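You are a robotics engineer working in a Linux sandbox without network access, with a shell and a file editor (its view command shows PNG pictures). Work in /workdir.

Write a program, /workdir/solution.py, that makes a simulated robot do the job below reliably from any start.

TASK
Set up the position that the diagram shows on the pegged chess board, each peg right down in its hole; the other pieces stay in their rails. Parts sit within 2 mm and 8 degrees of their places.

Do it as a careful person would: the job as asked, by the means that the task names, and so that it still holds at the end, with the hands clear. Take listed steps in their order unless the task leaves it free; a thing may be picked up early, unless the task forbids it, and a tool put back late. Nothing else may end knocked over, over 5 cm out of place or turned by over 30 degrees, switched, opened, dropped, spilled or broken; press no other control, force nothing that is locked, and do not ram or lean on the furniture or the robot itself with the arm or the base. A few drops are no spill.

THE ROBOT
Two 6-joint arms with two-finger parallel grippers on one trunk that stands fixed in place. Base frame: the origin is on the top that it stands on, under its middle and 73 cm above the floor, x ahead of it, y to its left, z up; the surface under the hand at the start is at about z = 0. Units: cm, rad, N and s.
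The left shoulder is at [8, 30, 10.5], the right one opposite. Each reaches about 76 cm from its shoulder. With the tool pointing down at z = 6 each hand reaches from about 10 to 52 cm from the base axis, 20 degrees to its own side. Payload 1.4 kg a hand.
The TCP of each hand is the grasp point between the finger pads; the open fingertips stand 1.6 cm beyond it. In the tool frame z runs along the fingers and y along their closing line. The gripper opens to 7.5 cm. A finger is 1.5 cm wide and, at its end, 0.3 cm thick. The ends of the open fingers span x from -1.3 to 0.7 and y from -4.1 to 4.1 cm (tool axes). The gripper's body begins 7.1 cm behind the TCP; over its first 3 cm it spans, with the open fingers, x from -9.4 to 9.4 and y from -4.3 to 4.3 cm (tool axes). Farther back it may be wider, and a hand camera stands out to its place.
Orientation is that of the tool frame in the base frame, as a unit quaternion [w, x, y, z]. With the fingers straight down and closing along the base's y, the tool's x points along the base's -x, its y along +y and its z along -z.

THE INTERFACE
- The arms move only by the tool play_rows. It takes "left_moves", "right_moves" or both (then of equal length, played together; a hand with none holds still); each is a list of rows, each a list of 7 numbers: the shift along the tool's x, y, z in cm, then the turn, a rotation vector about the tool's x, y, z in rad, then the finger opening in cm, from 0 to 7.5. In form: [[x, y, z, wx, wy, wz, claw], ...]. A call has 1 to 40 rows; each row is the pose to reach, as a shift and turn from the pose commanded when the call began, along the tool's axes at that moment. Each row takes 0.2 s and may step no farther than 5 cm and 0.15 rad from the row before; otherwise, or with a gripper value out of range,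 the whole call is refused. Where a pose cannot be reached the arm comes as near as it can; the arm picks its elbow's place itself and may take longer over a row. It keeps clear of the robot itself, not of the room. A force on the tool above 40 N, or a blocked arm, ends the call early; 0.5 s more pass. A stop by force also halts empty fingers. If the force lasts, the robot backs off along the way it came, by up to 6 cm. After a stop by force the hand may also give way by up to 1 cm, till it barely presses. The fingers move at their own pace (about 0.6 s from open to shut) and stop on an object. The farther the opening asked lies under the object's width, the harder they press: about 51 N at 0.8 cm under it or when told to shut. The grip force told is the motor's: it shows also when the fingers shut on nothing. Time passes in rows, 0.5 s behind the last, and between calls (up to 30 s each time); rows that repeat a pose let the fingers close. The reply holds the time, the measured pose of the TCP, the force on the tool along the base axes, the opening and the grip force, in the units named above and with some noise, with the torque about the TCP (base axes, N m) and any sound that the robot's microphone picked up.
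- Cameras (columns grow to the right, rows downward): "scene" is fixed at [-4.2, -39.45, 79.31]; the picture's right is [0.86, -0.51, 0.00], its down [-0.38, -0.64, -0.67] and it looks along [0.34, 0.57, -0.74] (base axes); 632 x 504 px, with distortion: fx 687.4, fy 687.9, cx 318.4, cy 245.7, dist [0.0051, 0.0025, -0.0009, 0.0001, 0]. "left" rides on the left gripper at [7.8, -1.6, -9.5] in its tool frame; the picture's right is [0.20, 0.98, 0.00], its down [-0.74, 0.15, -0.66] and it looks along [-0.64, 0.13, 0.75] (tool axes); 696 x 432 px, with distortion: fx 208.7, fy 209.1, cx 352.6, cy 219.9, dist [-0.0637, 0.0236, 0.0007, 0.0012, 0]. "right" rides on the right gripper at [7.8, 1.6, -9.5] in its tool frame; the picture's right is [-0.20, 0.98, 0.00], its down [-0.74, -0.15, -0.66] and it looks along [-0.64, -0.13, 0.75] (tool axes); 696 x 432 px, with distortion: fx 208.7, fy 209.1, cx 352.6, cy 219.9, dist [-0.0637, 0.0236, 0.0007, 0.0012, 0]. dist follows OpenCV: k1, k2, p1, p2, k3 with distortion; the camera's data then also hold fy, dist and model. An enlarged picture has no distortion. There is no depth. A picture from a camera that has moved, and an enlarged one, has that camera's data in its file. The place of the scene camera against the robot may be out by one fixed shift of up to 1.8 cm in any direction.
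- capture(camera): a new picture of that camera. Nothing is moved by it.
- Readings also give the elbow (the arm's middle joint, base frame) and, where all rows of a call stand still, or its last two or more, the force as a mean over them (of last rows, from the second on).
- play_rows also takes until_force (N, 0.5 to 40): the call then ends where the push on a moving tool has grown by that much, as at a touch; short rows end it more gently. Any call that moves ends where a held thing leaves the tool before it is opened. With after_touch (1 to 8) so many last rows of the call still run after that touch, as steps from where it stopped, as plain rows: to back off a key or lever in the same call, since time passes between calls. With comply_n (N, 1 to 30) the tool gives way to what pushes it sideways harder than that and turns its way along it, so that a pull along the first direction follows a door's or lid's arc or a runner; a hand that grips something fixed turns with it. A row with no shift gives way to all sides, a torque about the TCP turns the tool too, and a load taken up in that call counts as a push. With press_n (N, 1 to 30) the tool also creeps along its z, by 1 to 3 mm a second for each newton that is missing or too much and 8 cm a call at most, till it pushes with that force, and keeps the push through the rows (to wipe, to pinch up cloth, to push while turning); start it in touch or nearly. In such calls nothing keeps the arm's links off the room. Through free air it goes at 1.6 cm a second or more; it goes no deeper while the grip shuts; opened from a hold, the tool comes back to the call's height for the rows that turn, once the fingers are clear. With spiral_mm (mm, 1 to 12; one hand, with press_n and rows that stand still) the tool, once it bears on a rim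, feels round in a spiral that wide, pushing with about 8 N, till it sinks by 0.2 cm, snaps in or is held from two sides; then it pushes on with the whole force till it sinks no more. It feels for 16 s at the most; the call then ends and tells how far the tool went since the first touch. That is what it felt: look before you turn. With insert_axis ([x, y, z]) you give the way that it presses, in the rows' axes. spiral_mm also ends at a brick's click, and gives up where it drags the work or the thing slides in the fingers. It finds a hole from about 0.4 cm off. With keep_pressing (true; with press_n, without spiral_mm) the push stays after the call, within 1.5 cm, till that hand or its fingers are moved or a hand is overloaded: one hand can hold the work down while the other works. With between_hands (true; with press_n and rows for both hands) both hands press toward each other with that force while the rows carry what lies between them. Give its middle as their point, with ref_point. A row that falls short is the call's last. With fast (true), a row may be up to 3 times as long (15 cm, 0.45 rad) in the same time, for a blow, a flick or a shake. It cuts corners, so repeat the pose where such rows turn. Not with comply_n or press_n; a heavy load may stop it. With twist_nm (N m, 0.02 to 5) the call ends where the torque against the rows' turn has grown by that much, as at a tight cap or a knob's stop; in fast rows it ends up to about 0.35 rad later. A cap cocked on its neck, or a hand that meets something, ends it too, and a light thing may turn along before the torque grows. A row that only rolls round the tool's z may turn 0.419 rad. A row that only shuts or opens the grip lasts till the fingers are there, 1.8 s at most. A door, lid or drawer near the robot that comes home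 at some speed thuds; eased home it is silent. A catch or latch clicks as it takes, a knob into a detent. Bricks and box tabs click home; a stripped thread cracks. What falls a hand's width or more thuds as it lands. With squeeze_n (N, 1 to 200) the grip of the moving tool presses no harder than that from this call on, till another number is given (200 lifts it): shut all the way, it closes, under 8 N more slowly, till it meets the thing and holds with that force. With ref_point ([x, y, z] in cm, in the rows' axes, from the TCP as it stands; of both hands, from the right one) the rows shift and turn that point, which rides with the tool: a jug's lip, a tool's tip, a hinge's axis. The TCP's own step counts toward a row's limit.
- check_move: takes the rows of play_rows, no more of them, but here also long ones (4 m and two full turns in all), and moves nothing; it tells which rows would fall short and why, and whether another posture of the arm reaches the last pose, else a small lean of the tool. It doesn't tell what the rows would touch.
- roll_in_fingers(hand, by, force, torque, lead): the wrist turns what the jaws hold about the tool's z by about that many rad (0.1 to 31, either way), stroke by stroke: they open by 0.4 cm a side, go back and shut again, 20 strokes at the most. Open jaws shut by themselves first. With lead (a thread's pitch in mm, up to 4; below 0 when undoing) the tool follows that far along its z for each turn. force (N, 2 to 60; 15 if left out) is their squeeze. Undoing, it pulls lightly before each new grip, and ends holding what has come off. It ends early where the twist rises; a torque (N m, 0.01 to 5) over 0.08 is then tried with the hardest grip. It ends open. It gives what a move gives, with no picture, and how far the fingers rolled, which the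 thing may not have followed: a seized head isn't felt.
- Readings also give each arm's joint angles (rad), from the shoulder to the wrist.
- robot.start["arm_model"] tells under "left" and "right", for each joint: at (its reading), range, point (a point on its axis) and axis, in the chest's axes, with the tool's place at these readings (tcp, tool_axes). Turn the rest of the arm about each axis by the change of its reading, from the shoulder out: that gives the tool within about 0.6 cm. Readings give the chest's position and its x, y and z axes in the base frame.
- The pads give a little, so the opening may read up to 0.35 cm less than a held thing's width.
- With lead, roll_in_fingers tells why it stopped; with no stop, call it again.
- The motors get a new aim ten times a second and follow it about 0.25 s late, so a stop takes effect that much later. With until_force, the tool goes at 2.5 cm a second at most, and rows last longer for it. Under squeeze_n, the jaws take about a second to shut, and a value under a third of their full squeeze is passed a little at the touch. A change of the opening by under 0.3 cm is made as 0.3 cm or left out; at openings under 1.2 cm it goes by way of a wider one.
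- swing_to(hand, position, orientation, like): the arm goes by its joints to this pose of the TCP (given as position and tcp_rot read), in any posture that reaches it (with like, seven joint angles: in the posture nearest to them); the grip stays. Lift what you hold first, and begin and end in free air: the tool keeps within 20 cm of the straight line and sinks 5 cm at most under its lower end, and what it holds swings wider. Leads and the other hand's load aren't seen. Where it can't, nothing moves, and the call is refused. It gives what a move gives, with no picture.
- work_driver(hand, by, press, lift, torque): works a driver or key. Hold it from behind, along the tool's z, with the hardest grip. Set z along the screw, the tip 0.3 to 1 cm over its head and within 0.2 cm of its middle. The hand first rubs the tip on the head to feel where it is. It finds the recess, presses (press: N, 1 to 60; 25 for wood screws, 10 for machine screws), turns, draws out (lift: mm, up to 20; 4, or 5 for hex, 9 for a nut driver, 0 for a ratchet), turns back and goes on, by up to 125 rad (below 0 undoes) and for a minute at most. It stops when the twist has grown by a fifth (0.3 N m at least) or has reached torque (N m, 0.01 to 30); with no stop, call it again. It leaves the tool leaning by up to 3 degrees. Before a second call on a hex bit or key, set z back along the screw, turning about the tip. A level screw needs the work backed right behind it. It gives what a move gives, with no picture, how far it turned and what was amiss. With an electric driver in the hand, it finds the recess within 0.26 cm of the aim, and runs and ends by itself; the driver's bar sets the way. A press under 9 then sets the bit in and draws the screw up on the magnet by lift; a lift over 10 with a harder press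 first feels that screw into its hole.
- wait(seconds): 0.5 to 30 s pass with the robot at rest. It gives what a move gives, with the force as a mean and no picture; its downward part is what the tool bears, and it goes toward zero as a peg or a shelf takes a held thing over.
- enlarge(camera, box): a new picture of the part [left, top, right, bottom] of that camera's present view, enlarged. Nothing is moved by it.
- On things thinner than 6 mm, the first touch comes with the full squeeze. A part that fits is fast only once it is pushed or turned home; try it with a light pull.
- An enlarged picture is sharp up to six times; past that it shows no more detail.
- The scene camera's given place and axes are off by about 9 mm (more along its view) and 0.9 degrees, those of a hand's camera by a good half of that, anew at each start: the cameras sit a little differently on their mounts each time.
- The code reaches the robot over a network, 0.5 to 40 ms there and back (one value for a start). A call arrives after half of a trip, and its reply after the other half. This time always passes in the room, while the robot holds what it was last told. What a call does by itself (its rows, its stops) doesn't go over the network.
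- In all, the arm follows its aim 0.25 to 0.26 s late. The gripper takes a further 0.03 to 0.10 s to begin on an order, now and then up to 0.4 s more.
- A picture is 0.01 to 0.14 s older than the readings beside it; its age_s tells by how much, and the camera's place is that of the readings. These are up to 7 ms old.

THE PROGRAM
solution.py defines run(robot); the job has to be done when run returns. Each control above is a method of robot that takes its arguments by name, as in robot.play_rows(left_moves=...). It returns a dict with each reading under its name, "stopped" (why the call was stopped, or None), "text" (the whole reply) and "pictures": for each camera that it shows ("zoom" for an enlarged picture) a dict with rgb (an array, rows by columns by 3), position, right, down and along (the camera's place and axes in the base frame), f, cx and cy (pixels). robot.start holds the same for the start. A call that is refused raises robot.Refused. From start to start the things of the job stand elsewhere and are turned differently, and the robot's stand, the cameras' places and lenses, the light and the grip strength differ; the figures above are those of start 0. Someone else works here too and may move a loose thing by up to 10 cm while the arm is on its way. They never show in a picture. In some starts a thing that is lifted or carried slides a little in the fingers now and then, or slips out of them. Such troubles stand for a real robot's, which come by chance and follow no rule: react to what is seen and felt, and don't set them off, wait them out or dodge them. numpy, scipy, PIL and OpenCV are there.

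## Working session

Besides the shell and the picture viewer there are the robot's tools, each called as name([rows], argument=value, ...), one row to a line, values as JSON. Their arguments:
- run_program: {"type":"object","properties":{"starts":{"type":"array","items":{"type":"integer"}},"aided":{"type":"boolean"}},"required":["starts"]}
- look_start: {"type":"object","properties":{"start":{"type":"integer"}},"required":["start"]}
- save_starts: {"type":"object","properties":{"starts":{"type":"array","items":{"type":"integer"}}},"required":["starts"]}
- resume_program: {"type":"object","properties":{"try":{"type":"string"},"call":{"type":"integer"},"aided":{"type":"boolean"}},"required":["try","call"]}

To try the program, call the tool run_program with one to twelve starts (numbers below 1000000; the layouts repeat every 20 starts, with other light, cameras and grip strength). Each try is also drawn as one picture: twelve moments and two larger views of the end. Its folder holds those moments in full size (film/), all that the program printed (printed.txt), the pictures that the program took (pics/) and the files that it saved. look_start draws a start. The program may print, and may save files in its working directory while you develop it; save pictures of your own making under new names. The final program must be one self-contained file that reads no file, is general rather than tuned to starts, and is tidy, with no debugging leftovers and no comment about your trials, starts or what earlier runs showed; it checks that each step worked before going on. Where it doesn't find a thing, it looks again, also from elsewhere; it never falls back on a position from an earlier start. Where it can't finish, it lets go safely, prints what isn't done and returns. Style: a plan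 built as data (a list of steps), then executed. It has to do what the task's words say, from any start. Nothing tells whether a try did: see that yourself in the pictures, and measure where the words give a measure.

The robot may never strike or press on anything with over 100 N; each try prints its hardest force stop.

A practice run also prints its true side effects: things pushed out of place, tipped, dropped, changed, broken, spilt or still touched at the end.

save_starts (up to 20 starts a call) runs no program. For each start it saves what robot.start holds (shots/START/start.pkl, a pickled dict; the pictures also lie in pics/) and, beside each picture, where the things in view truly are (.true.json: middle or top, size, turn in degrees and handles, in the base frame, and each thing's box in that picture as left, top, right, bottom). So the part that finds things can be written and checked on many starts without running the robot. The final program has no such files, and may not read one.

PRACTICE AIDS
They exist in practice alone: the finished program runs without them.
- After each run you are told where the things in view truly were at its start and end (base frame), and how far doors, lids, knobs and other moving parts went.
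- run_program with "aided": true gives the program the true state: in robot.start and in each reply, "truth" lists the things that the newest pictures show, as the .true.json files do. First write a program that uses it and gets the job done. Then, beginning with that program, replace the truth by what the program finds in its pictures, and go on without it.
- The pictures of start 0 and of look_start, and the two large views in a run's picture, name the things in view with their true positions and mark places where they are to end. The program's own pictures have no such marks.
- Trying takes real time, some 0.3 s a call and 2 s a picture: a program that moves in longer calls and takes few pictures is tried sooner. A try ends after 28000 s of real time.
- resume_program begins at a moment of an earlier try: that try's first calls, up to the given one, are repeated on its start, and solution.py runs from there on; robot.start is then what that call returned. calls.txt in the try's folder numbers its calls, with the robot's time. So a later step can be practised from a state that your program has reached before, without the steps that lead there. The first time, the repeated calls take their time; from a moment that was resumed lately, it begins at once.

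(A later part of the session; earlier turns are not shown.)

```bash
cd /workdir && sed -n 700,1060p solution.py
```

```text
            raise Trouble(f"the {self.side} arm can't reach")
        give = self.kin.forward(q)[1][2] * -force / 100 / JOINT_STIFFNESS
        lead = np.clip(self.lead(), -self.friction[0], self.friction[1])
        aims = np.clip(q + lead + give, *self.kin.range.T)
        self.send(between(self.aim, self.kin.forward(aims)[0], .5, .03), 2)

    def climb(self, height):
        """Rise straight up, drawing inward where the arm doesn't reach that high."""
        path = [self.pose]
        for _ in range(int(height)):
            ways = (raised(self.kin.outward(path[-1], -back), 1) for back in (0, .5, 1, 2, 3))
            path.append(next((pose for pose in ways if self.kin.solve(pose, self.q, .08) is not None), path[-1]))
        self.follow(path[1:])

    def relax(self):
        """Take the aim back to where the arm is, so that it presses on nothing."""
        self.send(between(self.aim, self.kin.forward(self.q + np.diff(self.friction, axis=0)[0] / 2)[0], 1, .05))


# ---------------------------------------------------------------- hands that steer by their cameras

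@dataclass(eq=False)
class Piece:
    colour: str
    kind: str
    pose: np.ndarray
    hole: str
    facing: float  # its turn about the upright at the start
    likeness: float  # how well it matched its kind
    troubles: int = 0

    def __str__(self):
        return f"the {self.colour} {self.kind}"


def standing(hole, yaw=0.0):
    return frame(turn(UP * yaw), HOLES[hole])


def pads_at(point, heading, lean):
    rot = tool_rot(heading, lean)
    return frame(rot, point - rot @ PAD)


class Hand(Arm):
    """An arm whose places are those of its true fingers in the board's frame."""

    def __init__(self, robot, side):
        super().__init__(robot, side)
        self.sign = SIDES[side]
        self.lens = Picture(robot.start["pictures"][side])
        self.mount = inv(self.lens.pose) @ self.kin.chest @ self.kin.tool  # the read tool in the camera's frame
        self.fingers = self.mount  # the true one
        self.piece = self.held = None  # what it holds, and its pose in the tool's frame
        self.failures = []  # places at which something went wrong
        self.assume(frame(None, (35, 0, BOARD_TOP)))

    def assume(self, board):
        self.board, self.twist, self.fixes = board, board[:3, :3], []

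    @property
    def place(self):
        return frame(self.twist.T @ self.pose[:3, :3], apply(inv(self.board), self.pose[:3, 3]))

    @property
    def view(self):
        """The board in the camera's frame."""
        return self.fingers @ inv(self.place)

    def reading_at(self, place):
        return frame(self.twist @ place[:3, :3], apply(self.board, place[:3, 3]))

    def post(self, position, heading, lean):
        """The place for a pose that is given in the base frame for the left hand, mirrored for the right one."""
        position = apply(inv(self.board), np.multiply(position, (1, self.sign, 1)))
        return frame(self.twist.T @ tool_rot(heading * self.sign, lean), position)

    def locate(self, place):
        """Tie the present readings to a seen place. Their errors in place and in turn are kept apart."""
        twist = self.pose[:3, :3] @ place[:3, :3].T
        moved = norm(place[:3, 3] - self.place[:3, 3]) > 3.5 or abs(yaw_of(twist @ self.twist.T)) > .12
        self.fixes = ([] if moved else self.fixes[-30:]) + [(complex(*place[:2, 3]), complex(*self.pose[:2, 3]))]
        seen, read = (np.array(self.fixes) - np.mean(self.fixes, 0)).T
        level = turn(UP * np.angle(np.vdot(seen, read) + 100 * np.exp(1j * yaw_of(twist))))
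        self.board, self.twist = frame(level, self.pose[:3, 3] - level @ place[:3, 3]), twist
        return moved

    def height_of(self, pose, seat):
        """How high a piece stands in its hole: where the camera's ray to its foot passes the hole's axis."""
        eye = inv(self.view)[:3, 3]
        ray = pose[:3, 3] - eye
        return eye[2] + ray[2] * ((seat[:2, 3] - eye[:2]) @ ray[:2]) / (ray[:2] @ ray[:2]) - seat[2, 3]

    def reaches(self, place, reserve=1.5):
        """Whether the arm gets there with some cm in hand, outward and upward."""
        goal = self.reading_at(place)
        q = self.kin.solve(raised(self.kin.outward(goal, reserve), reserve / 2), None, .08)
        return q is not None and self.kin.solve(goal, q, .08) is not None

    def clears_body(self, place):
        """Whether the arm can go straight down to a place, and a little nearer, without meeting the robot's body."""
        goal = self.kin.outward(self.reading_at(place), -1.2)
        rows = self.rows([raised(goal, height) for height in (7, 3.5, -.5)])
        return "robot's body" not in self.robot.check_move(**rows)["text"]

    def move(self, *places, step=2.5):
        path = [self.place]
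        for place in places:
            path += between(path[-1], place, step)
        self.follow([self.reading_at(place) for place in path[1:]])

    def adjust(self, place, point, slack):
        self.settle(self.reading_at(place), point, slack)

    def covers(self, pic, opening=None):
        """What the gripper hides in a picture."""
        opening = opening or self.width
        return hulls_of(pic, finger_parts(opening, FINGER[:3]) + finger_parts(opening, FINGER[2:]) + [PALM], self.fingers)

    def body(self, opening, kind=None, held=None):
        """Points on the gripper and on what it holds, in the tool's frame."""
        points = gripper_points(opening, inv(self.fingers)[:3, 3])
        return points if kind is None else np.vstack([points, apply(held, np.vstack(piece_parts(kind, True))[::5])])

    def vantage(self, points, headings, distances, elevations, leans):
        """The place in reach from which the camera has most of these points in plain sight; of equals the first."""
        covers, ranked = self.covers(self.lens), []
        for heading, elevation, distance, lean in product(headings, elevations, distances, leans):
            rot = tool_rot(heading, lean)
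            eye = points.mean(0) - distance * tool_rot(heading, 90 - elevation)[:, 2]
            place = frame(rot, eye - rot @ inv(self.fingers)[:3, 3])
            pixels = self.lens.project(apply(self.fingers @ inv(place), points))
            ranked.append((in_sight(self.lens, pixels, covers, 18).sum(), place))
        for _, place in sorted(ranked, key=lambda entry: -entry[0]):
            if apply(place, FINGERTIP)[2] > 7 and self.reaches(place) and self.clears_body(place):
                return place
        raise Trouble(f"the {self.side} hand reaches no place to look from")

    def picture(self, data, enlarged=False):
        pic = Picture(data, enlarged)
        self.pose = pic.pose @ self.mount
        return pic

    def capture(self):
        return self.picture(self.robot.capture(camera=self.side)["pictures"][self.side])

    def close_up(self, points, margin):
        """An enlarged picture of points in the camera's frame, with a margin in cm."""
        pixels, size = self.lens.project(points), self.lens.size
        spare = margin * self.lens.f / max(points[:, 2].min(), 5)
        low, high = pixels.min(0) - spare, pixels.max(0) + spare
        span = size * np.clip(((high - low) / size).max(), 1 / 5, 1)
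        corner = np.clip((low + high - span) / 2, 0, size - span)
        reply = self.robot.enlarge(camera=self.side, box=np.r_[corner, corner + span].astype(int).tolist())
        return self.picture(reply["pictures"]["zoom"], enlarged=True)

    def see_board(self, trust):
        """The hand's place as a new picture shows it, or None."""
        pic = self.capture()
        found = find_checker(pic, self.view, PITCH, self.covers(pic), trust=trust)
        return None if found is None else inv(found.pose) @ self.fingers

    def find_fingers(self):
        """Measure where the open fingers are in the camera's frame; tells how much that changed, or None."""
        tips = finger_parts(self.width, FINGER[:3])
        pic = self.close_up(apply(self.fingers, np.vstack(tips)), 1.6)
        ray = apply(self.fingers, FINGERTIP) / norm(apply(self.fingers, FINGERTIP))
        guesses = [frame(None, ray * depth) @ self.fingers for depth in np.arange(-3.5, 3.5, .1)]
        covers = hulls_of(pic, finger_parts(self.width, FINGER[2:]), self.fingers)
        guess = max(search_outline(pic, tips, guesses, 2, covers), key=lambda match: match.support).pose
        covers = hulls_of(pic, finger_parts(self.width, FINGER[2:]), guess)
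        fingers = fit_outline(pic, tips, guess, [.01] * 3 + [.6] * 3, covers)[0]
        support = min(search_outline(pic, [tip], [fingers], 0, covers)[0].support for tip in tips)
        change = inv(self.fingers) @ fingers
        if support < PLAIN:
            return None
        place = self.place @ change
        self.fingers, self.fixes = fingers, []
        self.locate(place)
        return norm(change[:3, 3])


# ---------------------------------------------------------------- planning

Step = namedtuple("Step", "action side move", defaults=(None,))
Move = namedtuple("Move", "cost side piece held hole yaw")

OPENING = 3.4
EMPTY = .55  # fingers that are shut farther than this hold nothing
HEADINGS = range(-120, 121, 15)
LEAN_COSTS = {15: .6, 22: 0, 28: .1, 35: .3}
TURN_COSTS = {"knight": 12, "king": 5}


def apart(yaw, other):
    return abs((yaw - other + np.pi) % (2 * np.pi) - np.pi)


class Obstacles:
    """The pieces and the card, to keep clear of."""

    def __init__(self, poses, card):
        balls = [np.column_stack([apply(pose, piece_balls(piece.kind)[:, :3]), piece_balls(piece.kind)[:, 3]])
                 for piece, pose in poses.items() if pose is not None]
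        self.balls, self.card = np.vstack(balls + [[(0, 0, -99, 0)]]), card

    def gap(self, points):
        gap = (cdist(points, self.balls[:, :3]) - self.balls[:, 3]).min()
        return gap if self.card is None else min(gap, apply(inv(self.card), points)[:, 2].min())


def stance_cost(hand, place, spot, obstacles):
    """How awkward it is to work on a spot from a place, for reach, room and sight; infinite if it can't be done."""
    body = hand.body(OPENING)
    gap = min(obstacles.gap(apply(raised(place, height), body)) for height in (0, 1, 2, 3))
    if gap < .25 or not hand.reaches(raised(place, 3.5)) or not hand.reaches(place, 0):
        return np.inf
    view, reading = hand.fingers @ inv(place), hand.reading_at(place)
    sight = obstacles.gap(np.linspace(inv(view)[:3, 3], spot, 15))
    crossings_seen = plain_nodes(hand.lens, view, PITCH, hand.covers(hand.lens, OPENING)).sum()
    stretched = not hand.reaches(raised(place, 7))
    sideways = apart(yaw_of(reading) + np.pi, hand.kin.bearing(reading[:3, 3]))
    failures = sum(norm(other[:3, 3] - place[:3, 3]) < 2 and norm(turn_of(inv(other) @ place)) < .35
                   for other in hand.failures)
    return (4 * np.exp(-gap / .5) + 2 * np.exp(-max(sight, 0) / .7) + 4 * np.exp(-crossings_seen / 9)
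            + .7 * stretched + .3 * sideways ** 2 + 3 * failures)


def grip_cost(piece, askew):
    """A knight is best held between muzzle and mane, else squarely by its flat sides; any other grip turns it."""
    side_on = abs(np.sin(askew))
    return 0 if piece.kind != "knight" or side_on > .8 else 1 if side_on < .1 else np.inf


def best_move(hand, piece, pose, hole, obstacles):
    """The least awkward way for this hand to bring a piece from a pose to a hole, turning it little; or None."""
    yaw, spots, options = yaw_of(pose), (pose[:3, 3], HOLES[hole]), []
    if hand.piece is piece:
        for spin in np.radians(np.arange(-180, 180, 15)):
            cost = stance_cost(hand, standing(hole, yaw + spin) @ inv(hand.held), spots[1], obstacles)
            options.append((cost, hand.held, yaw + spin))
    for lean, lean_cost in () if hand.piece is piece else LEAN_COSTS.items():
        places = [{h: pads_at(spot + GRIP_HEIGHT[piece.kind] * UP, h, lean) for h in HEADINGS} for spot in spots]
        picks, puts = ({h: stance_cost(hand, place, spot, obstacles) for h, place in stances.items()}
                       for spot, stances in zip(spots, places))
        for a, b in product(HEADINGS, repeat=2):
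            cost = picks[a] + puts[b] + lean_cost + grip_cost(piece, yaw - np.radians(a))
            options.append((cost, inv(places[0][a]) @ pose, yaw + np.radians(b - a)))
    moves = [Move(cost + TURN_COSTS.get(piece.kind, 3) * apart(end, piece.facing), hand.side, piece, held, hole, end)
             for cost, held, end in options if cost < np.inf]
    blocked = []
    for move in sorted(moves, key=lambda move: move.cost):
        places = [end @ inv(move.held) for end in [standing(hole, move.yaw)] + [pose] * (hand.piece is not piece)]
        if not any(np.allclose(place, other, atol=1e-6) for place in places for other in blocked):
            if not (newly := [place for place in places if not hand.clears_body(place)]):
                return move
            blocked += newly
    return None


def route(hand, goal, body, obstacles, floor):
    """Places that lead up and across to above a goal, or None. They dip where the arm doesn't reach that high."""
    def clear(place, height, gap):
        points = apply(place, body)
        return points[:, 2].min() > height and obstacles.gap(points) > gap

    line = [hand.place] + between(hand.place, goal, 2)
    for top in min(line[0][2, 3], goal[2, 3]) + np.arange(0, 20, .5):
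        way = [raised(place, max(top - place[2, 3], 0)) for place in line]
        if all(clear(place, floor, 1.7) for place in way):
            break
    for k, place in enumerate(way):
        way[k] = next((raised(place, -dip) for dip in np.arange(0, 12, .5) if hand.reaches(raised(place, -dip), 0)), None)
        if way[k] is None or not clear(way[k], 1.5, .8):
            return None
    return way


# ---------------------------------------------------------------- the job

# Places of the left hand (base frame) with heading and lean; the right hand's are their mirror images.
REST = ((33, 40, 20), 20, 25)
LOOKOUTS = [((30, 17, 19), -40, 20), ((30, 27, 19), -20, 20), ((28, 6, 19), -55, 22), ((23, 20, 19), -30, 20),
            ((38, 12, 19), -35, 28)]
RAIL_VIEWS = [((80, 65, 50), (40, 45)), ((65, 50, 80), (30, 35)), ((50, 65, 80), (52, 47))]  # headings, elevations
CARD = frame(turn([0, -np.radians(60), 0]), (25, 0, 11))  # about where the diagram leans behind the board
PATIENCE = 7  # troubles after which a piece is given up

PREPARATION = [Step("rise", "left"), Step("rise", "right"), Step("rest", "right"),
               Step("survey", "left"), Step("check_fingers", "left"), Step("read_diagram", "left"),
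               Step("name_pieces", "left"), Step("rest", "left"),
               Step("survey", "right"), Step("check_fingers", "right"), Step("name_pieces", "right")]
SECOND_LOOK = [Step("name_pieces", "right"), Step("rest", "right"), Step("survey", "left"), Step("name_pieces", "left")]


class Job:
    def __init__(self, robot):
        self.hands = {side: Hand(robot, side) for side in SIDES}
        self.faults = (Trouble, robot.Refused, np.linalg.LinAlgError)
        self.pieces, self.wanted, self.card, self.active, self.inspected = [], {}, None, "left", True

    # ---- plans

    def other(self, hand):
        return self.hands["right" if hand.side == "left" else "left"]

    def obstacles(self, without=None):
        return Obstacles({piece: piece.pose for piece in self.pieces if piece is not without}, self.card)

    def duties(self):
        """Pairs of a square and the piece that has yet to go there; None where there is no such piece."""
        free = [piece for piece in self.pieces if self.wanted.get(piece.hole) != (piece.colour, piece.kind)]
        free.sort(key=lambda piece: (piece.hole is not None, -piece.likeness))
        for square, name in self.wanted.items():
            if not any(piece.hole == square and (piece.colour, piece.kind) == name for piece in self.pieces):
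                piece = next((piece for piece in free if (piece.colour, piece.kind) == name), None)
                free = [other for other in free if other is not piece]
                yield square, piece

    def moves_for(self, piece, square, poses):
        """One move, or two by way of a free square where no hand reaches both ends."""
        obstacles, pose = Obstacles({p: poses[p] for p in poses if p is not piece}, self.card), poses[piece]
        holder = [hand for hand in self.hands.values() if hand.piece is piece]
        hands = holder or sorted(self.hands.values(), key=lambda hand: -hand.sign * pose[1, 3])
        for hand in hands:
            if move := best_move(hand, piece, pose, square, obstacles):
                return [move]
        free = [name for name in SQUARES if name not in self.wanted and obstacles.gap(SQUARES[name][None]) > 2.5]
        middle = (pose[:3, 3] + SQUARES[square]) / 2 - (4, 0, 0)
        for relay in sorted(free, key=lambda name: norm(SQUARES[name] - middle))[:16:3]:
            first = best_move(hands[0], piece, pose, relay, obstacles)
            second = first and best_move(self.other(hands[0]), piece, standing(relay, first.yaw), square, obstacles)
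            if second:
                return [first, second]
        return []

    def plan(self):
        """The steps that are left. Each hand fills its far squares first, so that its view stays free."""
        def order(duty):
            square, piece = duty
            side, (x, y, _) = "left" if piece.pose[1, 3] > 0 else "right", SQUARES[square]
            return piece is not held, piece.troubles > 2, side != active, SIDES[side] * y - .4 * x

        steps, active, poses = [], self.active, {piece: piece.pose for piece in self.pieces}
        held = self.hands[active].piece
        duties = [(square, piece) for square, piece in self.duties()
                  if piece and piece.pose is not None and piece.troubles < PATIENCE]
        for square, piece in sorted(duties, key=order):
            for move in self.moves_for(piece, square, poses):
                if move.side != active:
                    steps += [Step("rest", active), Step("survey", move.side)]
                actions = ["pick", "carry", "insert", "release"][self.hands[move.side].piece is piece:]
                steps += [Step(action, move.side, move) for action in actions]
                active, poses[piece] = move.side, standing(move.hole, move.yaw)
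        if held and not (steps and steps[0].action == "carry"):
            return [Step("let_go", self.active)]
        return steps + [Step("inspect", active)] if steps or not self.inspected else []

    # ---- getting about

    def look(self, hand, needed=True):
```

```bash
cd /workdir && sed -n 1060,1390p solution.py
```

```text
    def look(self, hand, needed=True):
        place = hand.see_board(trust=4)
        if place is None and needed:
            raise Trouble(f"the {hand.side} camera lost the board")
        if place is not None and hand.locate(place):
            raise Trouble("the board is not where it was")
        return place is not None

    def go_over(self, hand, goal):
        """Travel to a safe height over a place, by way of a lookout if there is no straight way."""
        body, obstacles = hand.body(hand.width, hand.piece and hand.piece.kind, hand.held), self.obstacles(hand.piece)
        floor = 3.5 if hand.piece else 7.5
        for stop in (goal, hand.post(*LOOKOUTS[0]), goal):
            if way := route(hand, stop, body, obstacles, floor):
                start = hand.place
                hand.move(*[raised(start, h) for h in (.5, 1, 1.6) if h < way[0][2, 3] - start[2, 3]], *way)
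                if stop is goal:
                    return
        raise Trouble(f"the {hand.side} hand finds no free way")

    def rise(self, hand):
        hand.send(between(hand.pose, frame(tool_rot(0, 20), hand.pose[:3, 3] + (-2, 0, 6)), 2.5))
        hand.pin_aim()

    def rest(self, hand):
        self.go_over(hand, hand.post(*REST))

    # ---- finding out

    def survey(self, hand):
        for post in LOOKOUTS:
            self.go_over(hand, hand.post(*post))
            if (place := hand.see_board(trust=0)) is not None:
                hand.locate(place)
                if not self.other(hand).fixes or norm(hand.board[:3, 3] - self.other(hand).board[:3, 3]) > 5:
                    self.other(hand).assume(hand.board)
                return
        raise Trouble("the board is nowhere to be seen")

    def check_fingers(self, hand):
        """Measure the fingers against several backgrounds, till two measures agree."""
        changes = []
        for heading, lean in ((35, 25), (20, 30), (50, 22), (30, 15), (5, 25), (40, 35)):
            place = pads_at(np.array([-.4, 3.2 * hand.sign, 12.4]), -heading * hand.sign, lean)
            if hand.reaches(place):
                self.go_over(hand, place)
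                changes += [change for change in [hand.find_fingers()] if change is not None]
                if len(changes) > 1 and changes[-1] < .2:
                    return self.look(hand)
        raise Trouble(f"the {hand.side} fingers can't be made out")

    def read_diagram(self, hand):
        """Read the card in close-ups, from further sides while any square is unclear."""
        squares = {}
        for heading in (10, 22, 0, 30, -10):
            card = CARD if self.card is None else self.card
            unread = diagram_points(set(SQUARES) - set(squares))
            self.go_over(hand, hand.vantage(apply(card, unread), -hand.sign * (heading + np.array([0, 8, -8])),
                                            (44, 50, 38), (18, 12, 24), (52, 56, 60, 48, 44)))
            pic = hand.capture().in_blue()
            found = find_checker(pic, hand.view @ card, DIAGRAM_PITCH, hand.covers(pic), tilt=35)
            self.card = inv(hand.view) @ found.pose if found else self.card
            for ranks in ("1234", "5678") if found else ():
                half = {square for square in SQUARES if square[1] in ranks}
                if half - set(squares):
                    pic = hand.close_up(apply(hand.view @ self.card, diagram_points(half)), 1.2).in_blue()
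                    if close := refine_checker(pic, hand.view @ self.card, DIAGRAM_PITCH):
                        squares |= read_squares(pic, close.pose, hand.covers(pic))
            if len(squares) == len(SQUARES):
                self.wanted = {square: name for square, name in sorted(squares.items()) if name}
                print("The diagram shows:", ", ".join(f"{c} {k} {square}" for square, (c, k) in self.wanted.items()))
                return
        raise Trouble("the diagram can't be read")

    def name_pieces(self, hand):
        """Tell the pieces in this hand's rail by their outlines: from further sides in doubt or at a second look."""
        holes = list(RAILS[hand.side])
        again = any(piece.hole in holes for piece in self.pieces)
        axes = np.array([np.linspace(HOLES[hole], HOLES[hole] + 6 * UP, 7) for hole in holes])
        guesses = [(kind, 0) for kind in PROFILES] + [("knight", k * np.pi / 2) for k in (1, 2, 3)]
        sums, weights = np.zeros((len(holes), 1 + len(guesses))), np.full((len(holes), 1), 1e-6)
        for headings, elevations in RAIL_VIEWS:
            self.go_over(hand, hand.vantage(axes[:, ::6].reshape(-1, 3), -hand.sign * np.array(headings), (19, 23, 27),
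                                            elevations, (33, 26, 40, 20)))
            self.look(hand)
            for part in np.array_split(range(len(holes)), 2):
                pic = hand.close_up(apply(hand.view, axes[part].reshape(-1, 3)), 1.5)
                view, covers = hand.view, hand.covers(pic)
                for k in part:
                    weight = in_sight(pic, pic.project(apply(view, axes[k])), covers, 3).mean() ** 3
                    scores = [likeness(pic, kind, view @ standing(holes[k], yaw), covers) for kind, yaw in guesses]
                    sums[k] += weight * np.array([shade_of(pic, view, HOLES[holes[k]], covers), *scores])
                    weights[k] += weight
            shades, scores = np.hsplit(sums / weights, [1])
            margins = np.diff(np.sort(scores))[:, -1:]
            if not again and ((margins > .15) & (abs(shades - DARK) > .05) & (weights > .5)).all():
                break
        self.pieces = [piece for piece in self.pieces if piece.hole not in holes]
        for hole, shade, score in zip(holes, shades, scores):
            colour, (kind, yaw) = "black" if shade < DARK else "white", guesses[score.argmax()]
            if score.max() > .4:
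                self.pieces.append(Piece(colour, kind, standing(hole, yaw), hole, yaw, score.max()))

    def close_up(self, hand, piece, pose, margin):
        """An enlarged picture of a piece at about this pose, and what hides parts of it there."""
        pic = hand.close_up(apply(hand.view @ pose, np.vstack(piece_parts(piece.kind, True))), margin)
        covers = hand.covers(pic)
        for other in self.pieces:
            if other is not piece and other.pose is not None:
                middle = apply(hand.view @ other.pose, 2 * UP)
                if 3 < middle[2] and norm(middle) < norm(apply(hand.view @ pose, 2 * UP)):
                    covers += hulls_of(pic, [np.vstack(piece_parts(other.kind))], hand.view @ other.pose)
        return pic, covers

    def measure(self, hand, piece, seat, reach, sigma):
        """The pose of a piece that stands within `reach` cm of a seat, or None."""
        pic, covers = self.close_up(hand, piece, seat, reach + .2)
        match = find_outline(pic, piece_parts(piece.kind), [hand.view @ seat], reach, sigma, covers)
        return inv(hand.view) @ match.pose if match.support > PLAIN else None

    def measure_height(self, hand, piece):
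        """How far a piece stands proud of its hole; infinite if it isn't seen there."""
        pose = self.measure(hand, piece, piece.pose, .6, [.03, .03, .05, .04, .04, .3])
        return np.inf if pose is None else hand.height_of(pose, piece.pose)

    def measure_held(self, hand, peg=True):
        """Measure how the piece lies in the fingers, allowing for a slide or a pivot, and give its pose."""
        piece = hand.piece
        if hand.width < EMPTY:
            raise Trouble(f"{piece} is out of the fingers")
        pic, covers = self.close_up(hand, piece, hand.place @ hand.held, .7)
        eye = inv(hand.fingers)[:3, 3]
        sightline = hand.fingers @ frame(turn([0, np.arctan2(-eye[0], -eye[2]), 0]))
        held = inv(sightline) @ hand.fingers @ hand.held
        parts = [apply(held, part) for part in piece_parts(piece.kind, peg)]
        guesses = [nudged(sightline, [0, 0, np.radians(tilt), 0, 0, 0]) for tilt in (0, -2, 2, -4, 4, -6, 6, -8, 8)]
        match = find_outline(pic, parts, guesses, .25, [.03, .06, .03, .3, .1, .2], covers)
        base, tilts = (match.pose, [0]) if match.support > PLAIN else (sightline, range(-24, 25, 6))
        slides = [nudged(base, [0, *np.radians([pivot, tilt]), 0, 0, depth])
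                  for pivot, tilt, depth in product(range(-40, 41, 8), tilts, (-.6, 0, .6))]
        slid = find_outline(pic, parts, slides, 1.2, [.03, .1, .03, .4, .1, .4], covers, tries=3)
        if slid.evidence > match.evidence + .7:
            match = slid
        if match.support < PLAIN:
            raise Trouble(f"{piece} can't be made out in the fingers")
        hand.held = inv(hand.fingers) @ match.pose @ held
        return hand.place @ hand.held

    def inspect(self, hand):
        """Look over the pieces on the board; one that isn't seen right down in its hole has to be set again."""
        self.inspected, doubtful = True, [piece for piece in self.pieces if piece.hole in SQUARES]
        for post in LOOKOUTS:
            self.go_over(hand, hand.post(*post))
            if self.look(hand, needed=False):
                doubtful = [piece for piece in doubtful if abs(self.measure_height(hand, piece)) > .18]
            if not doubtful:
                return
        for piece in doubtful:
            piece.hole, piece.troubles = None, piece.troubles + 2
        raise Trouble(f"{' and '.join(map(str, doubtful))} not seen in place")

    # ---- moving a piece

    def sight(self, hand, piece, seat):
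        """Fix the hand's place by the board or, where that is out of view, by the piece that stands before it."""
        by_board = self.look(hand, needed=False)
        reach = .5 if by_board else 1.8
        pose = self.measure(hand, piece, seat, reach, [.01 if by_board else .03] * 3 + [reach / 2] * 3)
        if pose is None:
            raise Trouble(f"{piece} is not in its hole")
        if not by_board:
            hand.locate(frame(None, seat[:3, 3] - pose[:3, 3]) @ hand.place)

    def pick(self, hand, move):
        piece, seat = move.piece, move.piece.pose
        place = seat @ inv(move.held)
        if hand.opening != OPENING:
            hand.grip(OPENING)
        self.go_over(hand, place)
        self.sight(hand, piece, seat)
        entry = raised(place, apply(seat, piece_balls(piece.kind)[-1, :3])[2] + .9 - apply(place, FINGERTIP)[2])
        hand.move(entry)
        hand.adjust(entry, FINGERTIP, .2)
        hand.move(place, step=1)
        for _ in range(3):
            hand.adjust(place, PAD, .1)
            self.sight(hand, piece, seat)
            miss = norm(apply(hand.place, PAD) - apply(place, PAD))
            if miss < .2:
                break
        if miss > .5:
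            raise Trouble(f"the fingers don't get down to {piece}")
        hand.clasp()
        if not EMPTY < hand.width < 2.5:
            raise Trouble(f"the fingers missed {piece}")
        hand.piece, hand.held, piece.hole = piece, inv(hand.place) @ seat, None
        self.measure_held(hand, peg=False)

    def carry(self, hand, move):
        seat = standing(move.hole, move.yaw)
        self.go_over(hand, raised(seat, 2) @ inv(hand.held))
        self.look(hand)
        self.measure_held(hand)
        slide = inv(move.held) @ hand.held
        if norm(slide[:3, 3]) > .7 or norm(turn_of(slide)) > .13:
            if stance_cost(hand, seat @ inv(hand.held), seat[:3, 3], self.obstacles(move.piece)) == np.inf:
                raise Trouble(f"{move.piece} has slid too far in the fingers")

    def align(self, hand, seat):
        """Bring the peg's tip just over the hole."""
        hand.move(raised(seat, 1.9) @ inv(hand.held), step=1.5)
        hover = raised(seat, 1.2)
        for slack in (.1, .12, .12, .16, .2, .2):
            self.look(hand)
            miss = apply(self.measure_held(hand), PEG_TIP) - apply(hover, PEG_TIP)
            if norm(miss[:2]) < slack and miss[2] < .25:
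                return
            hand.adjust(hover @ inv(hand.held), apply(hand.held, PEG_TIP), .06)

    def press_in(self, hand, seat, forces):
        """Lower the peg and press it home, harder while it stands proud; tells whether it went in."""
        for force in forces:
            goal = seat @ inv(hand.held)
            hand.move(goal, step=.25)
            hand.bear_down(hand.reading_at(goal), force)
            hand.relax()
            self.look(hand)
            pose = self.measure_held(hand, peg=False)
            height = hand.height_of(pose, seat)
            if not .15 < height < 1.1:
                break
        return height < .3 and norm(pose[:3, 3] - seat[:3, 3]) < .6 and pose[2, 2] > .98

    def insert(self, hand, move):
        """A peg that misses its hole stands on the board, which tells how far its measured place is out."""
        aim = seat = standing(move.hole, move.yaw)
        for _ in range(4):
            self.align(hand, aim)
            if self.press_in(hand, aim, (3, 7, 14)):
                return
            eye, tip = inv(hand.view)[:3, 3], apply(hand.place @ hand.held, PEG_TIP)
            error = (eye - tip) * tip[2] / (eye[2] - tip[2]) * (1, 1, 0)
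            aim = frame(None, error.clip(-.3, .3) * (abs(tip[2]) < .4)) @ seat
            hand.move(raised(hand.place, 1.3), step=.5)
        raise Trouble(f"the peg of {move.piece} doesn't go into {move.hole}")

    def release(self, hand, move):
        """Open the fingers and see that the piece is right down; if not, take it again and press harder."""
        piece, seat = move.piece, standing(move.hole, move.yaw)
        for force in (8, 16, None):
            hand.grip(OPENING)
            hand.piece, piece.pose, self.inspected = None, seat, False
            self.look(hand)
            height = self.measure_height(hand, piece)
            if height < .12:
                piece.hole = move.hole
                return
            if height > 1 or not force:
                raise Trouble(f"{piece} is not right down in {move.hole}")
            hand.clasp()
            hand.piece, hand.held = piece, inv(hand.place) @ raised(seat, height)
            self.press_in(hand, seat, [force])

    def let_go(self, hand):
        """Give up the held piece: lower it onto the nearest free hole and open the fingers there."""
        piece, pose, obstacles = hand.piece, hand.place @ hand.held, self.obstacles(hand.piece)
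        free = [hole for hole in HOLES if obstacles.gap(HOLES[hole][None]) > 1]
        seat = standing(min(free, key=lambda hole: norm(HOLES[hole] - pose[:3, 3])), yaw_of(pose))
        with suppress(*self.faults):
            self.align(hand, seat)
        with suppress(*self.faults):
            hand.move(frame(None, seat[:3, 3] - (hand.place @ hand.held)[:3, 3]) @ hand.place, step=.4)
        hand.piece, piece.pose, piece.troubles = None, seat, piece.troubles + 1
        self.get_clear(hand)

    def get_clear(self, hand):
        """Stop pressing and rise. A piece that has left the fingers may have sunk into a hole right under it."""
        if hand.piece and hand.width < EMPTY:
            pose = hand.place @ hand.held
            hole = min(HOLES, key=lambda hole: norm(HOLES[hole] - pose[:3, 3]))
            hand.piece.pose = standing(hole, yaw_of(pose)) if norm(HOLES[hole] - pose[:3, 3]) < 2.5 else None
            hand.piece = None
        hand.relax()
        if not hand.piece:
            hand.grip(max(OPENING, hand.width))
        hand.climb(9.5 - apply(hand.place, FINGERTIP)[2])
        hand.pin_aim()

    # ---- running

    def execute(self, steps):
        """Do the steps till one goes wrong; tells whether all worked."""
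        for action, side, move in steps:
            self.active, hand = side, self.hands[side]
            try:
                getattr(self, action)(hand, *[move] if move else [])
            except self.faults as trouble:
                print(f"Trouble in step '{action}': {trouble}")
                hand.failures.append(hand.place)
                if move:
                    move.piece.troubles += 1
                if action not in ("get_clear", "survey"):
                    self.execute([Step("get_clear", side), Step("survey", side)])
                return False
        return True

    def insist(self, steps):
        """Do the steps, each in up to three attempts; tells whether all worked."""
        return all(any(self.execute([step]) for _ in range(3)) for step in steps)


def run(robot):
    job = Job(robot)
    if job.insist(PREPARATION):
        if not all(piece for _, piece in job.duties()):
            job.insist(SECOND_LOOK)
        for _ in range(40):
            if not (steps := job.plan()):
                break
            job.execute(steps)
    holding = job.hands[job.active].piece is not None
    job.insist([Step("let_go", job.active)] * holding + [Step("rest", job.active)])
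    undone = [f"{' '.join(job.wanted[square])} on {square}" for square, _ in job.duties()]
    if not job.wanted:
        print("Not done: the diagram could not be read, so no piece was moved.")
    elif undone:
        print("Not done:", ", ".join(undone))
    else:
        print("The position is set up.")
```

```bash
cd /workdir && ls -d runs/* 2>/dev/null | tail -15; cat dev/devlib.py; cat dev/t47.py; cat dev/build.py; grep -n "#D" dev/p*.py | cut -c1-220
```

```text
runs/021_start119
runs/021_start72
runs/021_start92
runs/022_start120
runs/022_start121
runs/022_start123
runs/022_start124
runs/022_start127
runs/022_start128
runs/022_start129
runs/022_start130
runs/022_start132
runs/022_start133
runs/022_start135
runs/022_start137
import glob,json,pickle,time,sys,os
def log(*a): print(*a)
def dev_note(arm,*a): arm.force=0
def dev_pic(*a): pass
def dev_fit(*a): pass
exec(compile(''.join(open(f).read() for f in sorted(glob.glob('/workdir/dev/p[0-9]_*.py'))),'all','exec'))
exec(open('/workdir/dev/draw.py').read())
np.set_printoptions(precision=2,suppress=True,linewidth=170)
def load(p):
    d=json.load(open(p[:-4]+'.json')); d['rgb']=cv2.imread(p)[...,::-1]; return Picture(d)
def tile(ims,cols,out='/workdir/tmp/m.png',sc=1):
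    H=max(i.shape[0] for i in ims); W=max(i.shape[1] for i in ims); rows=-(-len(ims)//cols)
    M=np.zeros((rows*H,cols*W,3),np.uint8)
    for k,i in enumerate(ims): M[k//cols*H:k//cols*H+i.shape[0],k%cols*W:k%cols*W+i.shape[1]]=i
    cv2.imwrite(out,cv2.resize(M,None,fx=sc,fy=sc,interpolation=cv2.INTER_AREA if sc<1 else cv2.INTER_CUBIC))
def truth(s):
    return [t for t in json.load(open(f'/workdir/shots/{s%20}/pics/000_scene.true.json'))['things'] if t['name']=='pegged chess board'][0]['centre']
class Rec(dict):
    def __getitem__(s,k):
        if k!='pic': return dict.__getitem__(s,k)
        d=dict(dict.__getitem__(s,k)); d['rgb']=cv2.imdecode(d['rgb'],1); return Picture(d,d['f']>230)
    @property
    def f(s): return dict.__getitem__(s,'pic')['f']
def recs(run):
    return [Rec(r) for r in pickle.load(open(f'/workdir/runs/{run}/rec.pkl','rb'))['rec']]
exec(open('devlib.py').read())
R=recs('022_start120'); ims=[]
for k,r in enumerate(R[:-1]):
    if r['piece']==('white','knight') and r.f>230:
        pic,F=r['pic'],r['fingers']; H=R[k+1]['held']; cov=hulls_of(pic,finger_parts(r['width'],FINGER[:3])+finger_parts(r['width'],FINGER[2:])+[PALM],F)
        im=pic.rgb[...,::-1].astype(np.uint8).copy(); p,n=outline(pic,piece_parts('knight',True),F@H,cov,7)
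        for u in pic.project(apply(F@H,p)): cv2.circle(im,(int(u[0]),int(u[1])),1,(255,0,255),-1)
        im=im[::-1,::-1][:,170:530].copy(); cv2.putText(im,'t%.0f'%r['t'],(4,24),0,.8,(0,255,0),2); ims.append(im)
tile(ims,4,'/tmp/m.png',.85)
import glob,sys,re
"""build.py dev|final [extra files replacing the job]"""
mode=sys.argv[1]; parts=sorted(glob.glob('/workdir/dev/p[0-9]_*.py'))
parts+=sys.argv[2:]
src=[open(p).read() for p in parts]
if mode=='dev': src.insert(1,'\n\n'+open('/workdir/dev/dev_head.py').read())
s=''.join(src)
if mode=='dev': s+='''
_run=run
def run(robot):
    try: _run(robot)
    except Exception:
        traceback.print_exc(file=LOG); print(traceback.format_exc()); dev_end()
'''
if mode=='final': s=''.join(l for l in s.splitlines(True) if not l.rstrip().endswith('#D'))
compile(s,'s','exec'); open('/workdir/solution.py','w').write(s); print(len(s.splitlines()),'lines')
dev/p3_checker.py:190:    log("    glyph", kind, "%.1f %.1f %.2f" % (miss, next_miss, np.percentile(shade.mean(-1)[body], 70)))  #D
dev/p4_arm.py:71:        dev_note(self, reply)  #D
dev/p4_arm.py:127:        trace = []  #D
dev/p4_arm.py:132:            trace.append(round(float(norm(miss)), 1))  #D
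dev/p4_arm.py:144:        log("      settle", trace)  #D
dev/p5_hand.py:65:        log("    look", self.side, "tip", apply(place, FINGERTIP), "jump", place[:3, 3] - self.place[:3, 3], np.degrees(turn_of(twist @ self.twist.T)), "F", self.force, "w", self.width)  #D
dev/p5_hand.py:126:        dev_pic(self, data)  #D
dev/p5_hand.py:146:        log("    crossings", found and len(found.points))  #D
dev/p5_hand.py:161:        log("  fingers", self.side, change[:3, 3], np.degrees(turn_of(change)), "support %.2f" % support)  #D
dev/p5_hand.py:162:        dev_fit(pic, tips, fingers, covers, f"fingers {support:.2f}")  #D
dev/p7_job.py:74:                log("plan", piece, move.side, move.hole, "cost %.1f lean %.0f" % (move.cost, np.degrees(np.arccos(-move.held[2, 2]))), np.degrees([yaw_of(p @ inv(move.held) @ frame(turn(UP * np.pi))) for
dev/p7_job.py:181:            log("  rail", scores, shades.T, weights.T, margins.T)  #D
dev/p7_job.py:189:        log("  pieces", [str(p) for p in self.pieces])  #D
dev/p7_job.py:206:        change = inv(seat) @ inv(hand.view) @ match.pose  #D
dev/p7_job.py:207:        log("    measure", piece, "support %.2f E %.1f" % match[1:], "at", (seat @ change)[:3, 3], "off", (seat @ change)[:3, 3] - seat[:3, 3], np.degrees(turn_of(change)))  #D
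dev/p7_job.py:208:        dev_fit(pic, piece_parts(piece.kind), match.pose, covers, f"{piece.kind} {match.support:.2f} {match.evidence:.1f}")  #D
dev/p7_job.py:232:        log("    held %.2f %.1f" % match[1:], (inv(sightline) @ match.pose)[:3, 3], np.degrees(turn_of(inv(sightline) @ match.pose)), "slid %.2f %.1f" % slid[1:], (inv(sightline) @ slid.pose)[:3, 3], np
dev/p7_job.py:234:            log("    SLID")  #D
dev/p7_job.py:236:        dev_fit(pic, parts, match.pose, covers, f"{piece.kind} {match.support:.2f} {match.evidence:.1f}")  #D
dev/p7_job.py:249:                log("  doubtful", [str(p) for p in doubtful])  #D
dev/p7_job.py:310:            log("    peg miss", miss)  #D
dev/p7_job.py:320:            log("    lowered", (hand.place @ hand.held)[:3, 3] - seat[:3, 3], hand.force)  #D
dev/p7_job.py:322:            log("    pressed", force, (hand.place @ hand.held)[:3, 3] - seat[:3, 3], np.degrees(turn_of(inv(goal) @ hand.place)), hand.force)  #D
dev/p7_job.py:327:            log("    height %.2f" % height, pose[:3, 3] - seat[:3, 3], "tilt %.1f" % np.degrees(np.arccos(pose[2, 2])))  #D
dev/p7_job.py:342:            log("    MISSED", error)  #D
dev/p7_job.py:354:            log("  released", piece, "height %.2f" % height)  #D
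dev/p8_run.py:7:            log("STEP", action, side, *([move.piece, move.hole] if move else []))  #D
dev/p8_run.py:13:                log("TROUBLE", trouble)  #D
dev/p8_run.py:28:    robot = Spy(robot)  #D
dev/p8_run.py:46:    dev_end()  #D
```

```bash
cd /workdir && cat > /tmp/st.py <<'E'
import glob,re
for f in sorted(glob.glob('/workdir/runs/02[02]_start*/log.txt')+glob.glob('/workdir/runs/018_start*/log.txt')):
    cur=None; out=[]
    for l in open(f):
        m=re.search(r'STEP (\w+) (\w+) ?(.*)',l)
        if m:
            if cur and len(hs)>1: out.append((cur,hs))
            cur=m.group(3) if m.group(1)=='insert' else None; hs=[]
        m=re.search(r'height (-?[\d.]+) (\[.*\]) tilt ([\d.]+)',l)
        if m and cur: hs.append(f"{m.group(1)} {m.group(2)} t{m.group(3)}")
        if 'MISSED' in l and cur: hs.append('MISS')
    print(f.split('/')[-2])
    for c,h in out: print('    ',c,' | '.join(h))
E
python /tmp/st.py; grep -n "knight" -A45 runs/022_start120/log.txt | sed -n '/STEP pick.*knight/,$p' | grep -v "look\|crossings" | cut -c1-200 | head -60
```

```text
018_start41
018_start43
018_start44
018_start45
018_start46
018_start47
018_start48
018_start49
018_start50
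018_start52
018_start53
018_start55
020_start60
     the black king c7 0.93 [ 0.1  -0.1   0.86] t0.2 | MISS | 0.83 [ 0.03 -0.03  0.81] t0.2 | MISS | -0.08 [-0.19  0.09  0.04] t1.4
020_start64
020_start68
020_start72
022_start120
     the white knight f4 1.09 [ 0.62 -0.23  0.62] t5.5 | 0.74 [-0.19  0.17  0.93] t28.7 | 0.06 [-0.27  0.09  0.11] t3.8
022_start121
022_start123
022_start124
     the white king g2 0.28 [ 0.01 -0.01  0.27] t5.3 | 0.10 [-0.01 -0.01  0.1 ] t0.7
022_start127
022_start128
022_start129
022_start130
022_start132
022_start133
     the black king c7 0.67 [-0.01  0.01  0.67] t1.2 | -0.02 [-0.07 -0.05  0.02] t0.6
022_start135
022_start137
     the white pawn b3 1.00 [ 0.1  -0.14  0.9 ] t1.4 | 0.95 [ 0.07 -0.1   0.88] t1.0 | -0.00 [-0.07  0.04  0.06] t1.1
212:  197 STEP pick left the white knight f4
215:  203     measure the white knight support 0.90 E 7.1 at [11.45 21.94 -0.1 ] off [-0.05  0.04  0.1 ] [ 0.26  0.12 -0.07]
216-  207       settle [1.5, 1.4, 0.4]
217-  209       settle [1.9, 1.1]
219:  209     measure the white knight support 0.82 E 6.2 at [11.45 21.74 -0.14] off [-0.05 -0.16  0.06] [0.2  0.53 0.34]
221-  213     held 0.80 4.9 [-0.06  0.26 -0.1 ] [ 0.25  0.11 -3.04] slid 0.81 4.9 [-0.06  0.26 -0.11] [ 0.62  0.05 -2.88] w 2.32
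222:  213 STEP carry left the white knight f4
225-  218     held 0.65 3.4 [ 0.1  -0.12 -0.06] [ 0.58  0.76 -0.16] slid 0.67 3.5 [ 0.1  -0.11 -0.22] [ 0.53  0.59 -0.55] w 2.32
226:  218 STEP insert left the white knight f4
229-  220     held 0.66 3.5 [0.02 0.01 0.05] [-0.08 -0.01 -0.25] slid 0.63 3.2 [0.01 0.01 0.15] [-0.08  0.3  -0.23] w 2.32
230-  220     peg miss [-0.14 -0.12  0.69]
231-  224       settle [8.3, 2.3, 2.0, 1.9, 1.3]
234-  224     held 0.66 3.5 [-0.01  0.01  0.04] [ 0.05  0.38 -0.16] slid 0.66 3.5 [-0.01  0.01  0.06] [ 0.06  0.7  -0.18] w 2.32
235-  224     peg miss [ 0.02 -0.06  0.03]
236-  227     lowered [ 0.12 -0.03  0.77] [ 0.8 -2.5  7. ]
237-  228     pressed 3 [ 0.51 -0.21  0.62] [-0.11 -1.75 -0.33] [ 0.3 -1.2  7.8]
240-  230     held 0.57 2.6 [ 0.05 -0.25  0.06] [ 0.28 -0.5   5.77] slid 0.56 2.4 [ 0.05 -0.23 -0.5 ] [ 0.29 -0.39  5.83] w 2.32
241-  230     height 1.09 [ 0.62 -0.23  0.62] tilt 5.5
242-  232     lowered [ 0.64 -0.16  0.48] [ 1.8 -2.2  5.4]
243-  234     pressed 7 [ 0.96 -0.29  0.22] [-0.32 -1.82 -0.25] [ 1.2 -1.   9.1]
246-  236     held 0.48 1.5 [-0.07  0.02 -0.01] [-0.1   0.76 -3.94] slid 0.79 4.7 [-0.39  0.43  0.05] [ -0.35  29.12 -10.88] w 2.32
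247-  236     SLID
248-  236     height 0.74 [-0.19  0.17  0.93] tilt 28.7
249-  239     lowered [ 0.07 -0.04  0.18] [ 3.  -1.8  1.4]
250-  243     pressed 14 [-0.28  0.44 -0.49] [-0.09  0.55  0.97] [ 3.1 -1.  10.7]
253-  246     held 0.71 3.8 [ 0.03 -0.    0.06] [ 0.38 -3.68 -0.17] slid 0.72 3.9 [ 0.04 -0.    0.07] [ 0.54 -4.81 -0.03] w 2.32
254-  246     height 0.06 [-0.27  0.09  0.11] tilt 3.8
255:  246 STEP release left the white knight f4
258:  248     measure the white knight support 0.75 E 5.1 at [-1.5  -4.49  0.  ] off [-0.    0.01  0.  ] [0.18 0.27 0.12]
259:  248   released the white knight height 0.00
260-  248 STEP pick left the white rook d1
263-  253     measure the white rook support 0.84 E 7.1 at [-11.49  19.07  -0.12] off [ 0.01 -0.03  0.08] [-0.01 -0.02 -0.01]
264-  255       settle [0.7]
265-  259       settle [2.4, 1.3, 1.7, 0.9]
268-  259     measure the white rook support 0.76 E 5.3 at [-11.53  19.06  -0.14] off [-0.03 -0.04  0.06] [-0.01  0.12 -0.  ]
269-  263     held 0.79 3.8 [-0.01  0.04 -0.09] [-0.02 -0.04 -0.04] slid 0.79 3.8 [-0.    0.04 -0.13] [-0.02 -0.36 -0.08] w 1.71
270-  263 STEP carry left the white rook d1
273-  267     held 0.74 3.5 [ 0.01 -0.   -0.02] [ 0.28 -0.22 -0.38] slid 0.75 3.5 [ 0.01  0.   -0.03] [ 0.36 -0.41 -0.39] w 1.71
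274-  267 STEP insert left the white rook d1
277-  269     held 0.76 3.7 [ 0.03 -0.01 -0.03] [-0.06 -1.17  0.21] slid 0.78 3.7 [ 0.07 -0.02 -0.18] [-0.11 -3.4   0.4 ] w 1.71
278-  269     peg miss [-0.14  0.03  0.49]
279-  272       settle [6.1, 3.1, 1.3, 1.3]
282-  272     held 0.78 3.7 [-0.    0.   -0.06] [ 0.19 -0.34 -0.02] slid 0.78 3.8 [-0.    0.   -0.08] [ 0.32 -0.44  0.03] w 1.71
283-  272     peg miss [ 0.11 -0.03  0.04]
284-  275     lowered [-0.07 -0.06  0.07] [ 1.8 -2.9  4.6]
285-  276     pressed 3 [-0.07 -0.04  0.06] [ 0.08 -0.01 -0.1 ] [ 1.  -2.6  7.4]
288-  277     held 0.74 3.4 [ 0.   -0.01  0.03] [-0.2   0.06  0.21] slid 0.77 3.6 [-0.05 -0.01  0.05] [-0.08  1.98  0.09] w 1.71
289-  277     height 0.08 [-0.04 -0.01  0.11] tilt 0.3
290-  277 STEP release left the white rook d1
293-  279     measure the white rook support 0.69 E 4.4 at [-10.52   1.49   0.01] off [-0.02 -0.01  0.01] [-0.23  0.59 -0.14]
294-  279   released the white rook height -0.00
295-  279 STEP pick left the white pawn b3
298-  283     measure the white pawn support 0.90 E 7.5 at [-2.3  19.12 -0.12] off [-0.    0.02  0.08] [ 0.01 -0.29  0.01]
299-  285       settle [1.5, 0.4]
300-  289       settle [2.3, 1.7, 1.0]
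303-  289     measure the white pawn support 0.80 E 5.9 at [-2.31 19.07 -0.21] off [-0.01 -0.03 -0.01] [ 0.03 -0.01 -0.02]
304-  293     held 0.84 3.5 [ 0.01  0.08 -0.08] [ 0.43 -1.57 -0.41] slid 0.84 3.5 [ 0.03  0.07 -0.16] [ 0.37 -2.9  -0.2 ] w 1.42
--
336:  314     measure the white knight support 0.82 E 6.0 at [-1.51 -4.51 -0.01] off [-0.01 -0.01 -0.01] [-0.18  0.25 -0.66]
337-  314     measure the black bishop support 0.85 E 8.5 at [ 4.5  -1.48  0.03] off [-0.    0.02  0.03] [-0.23 -0.39  0.06]
```

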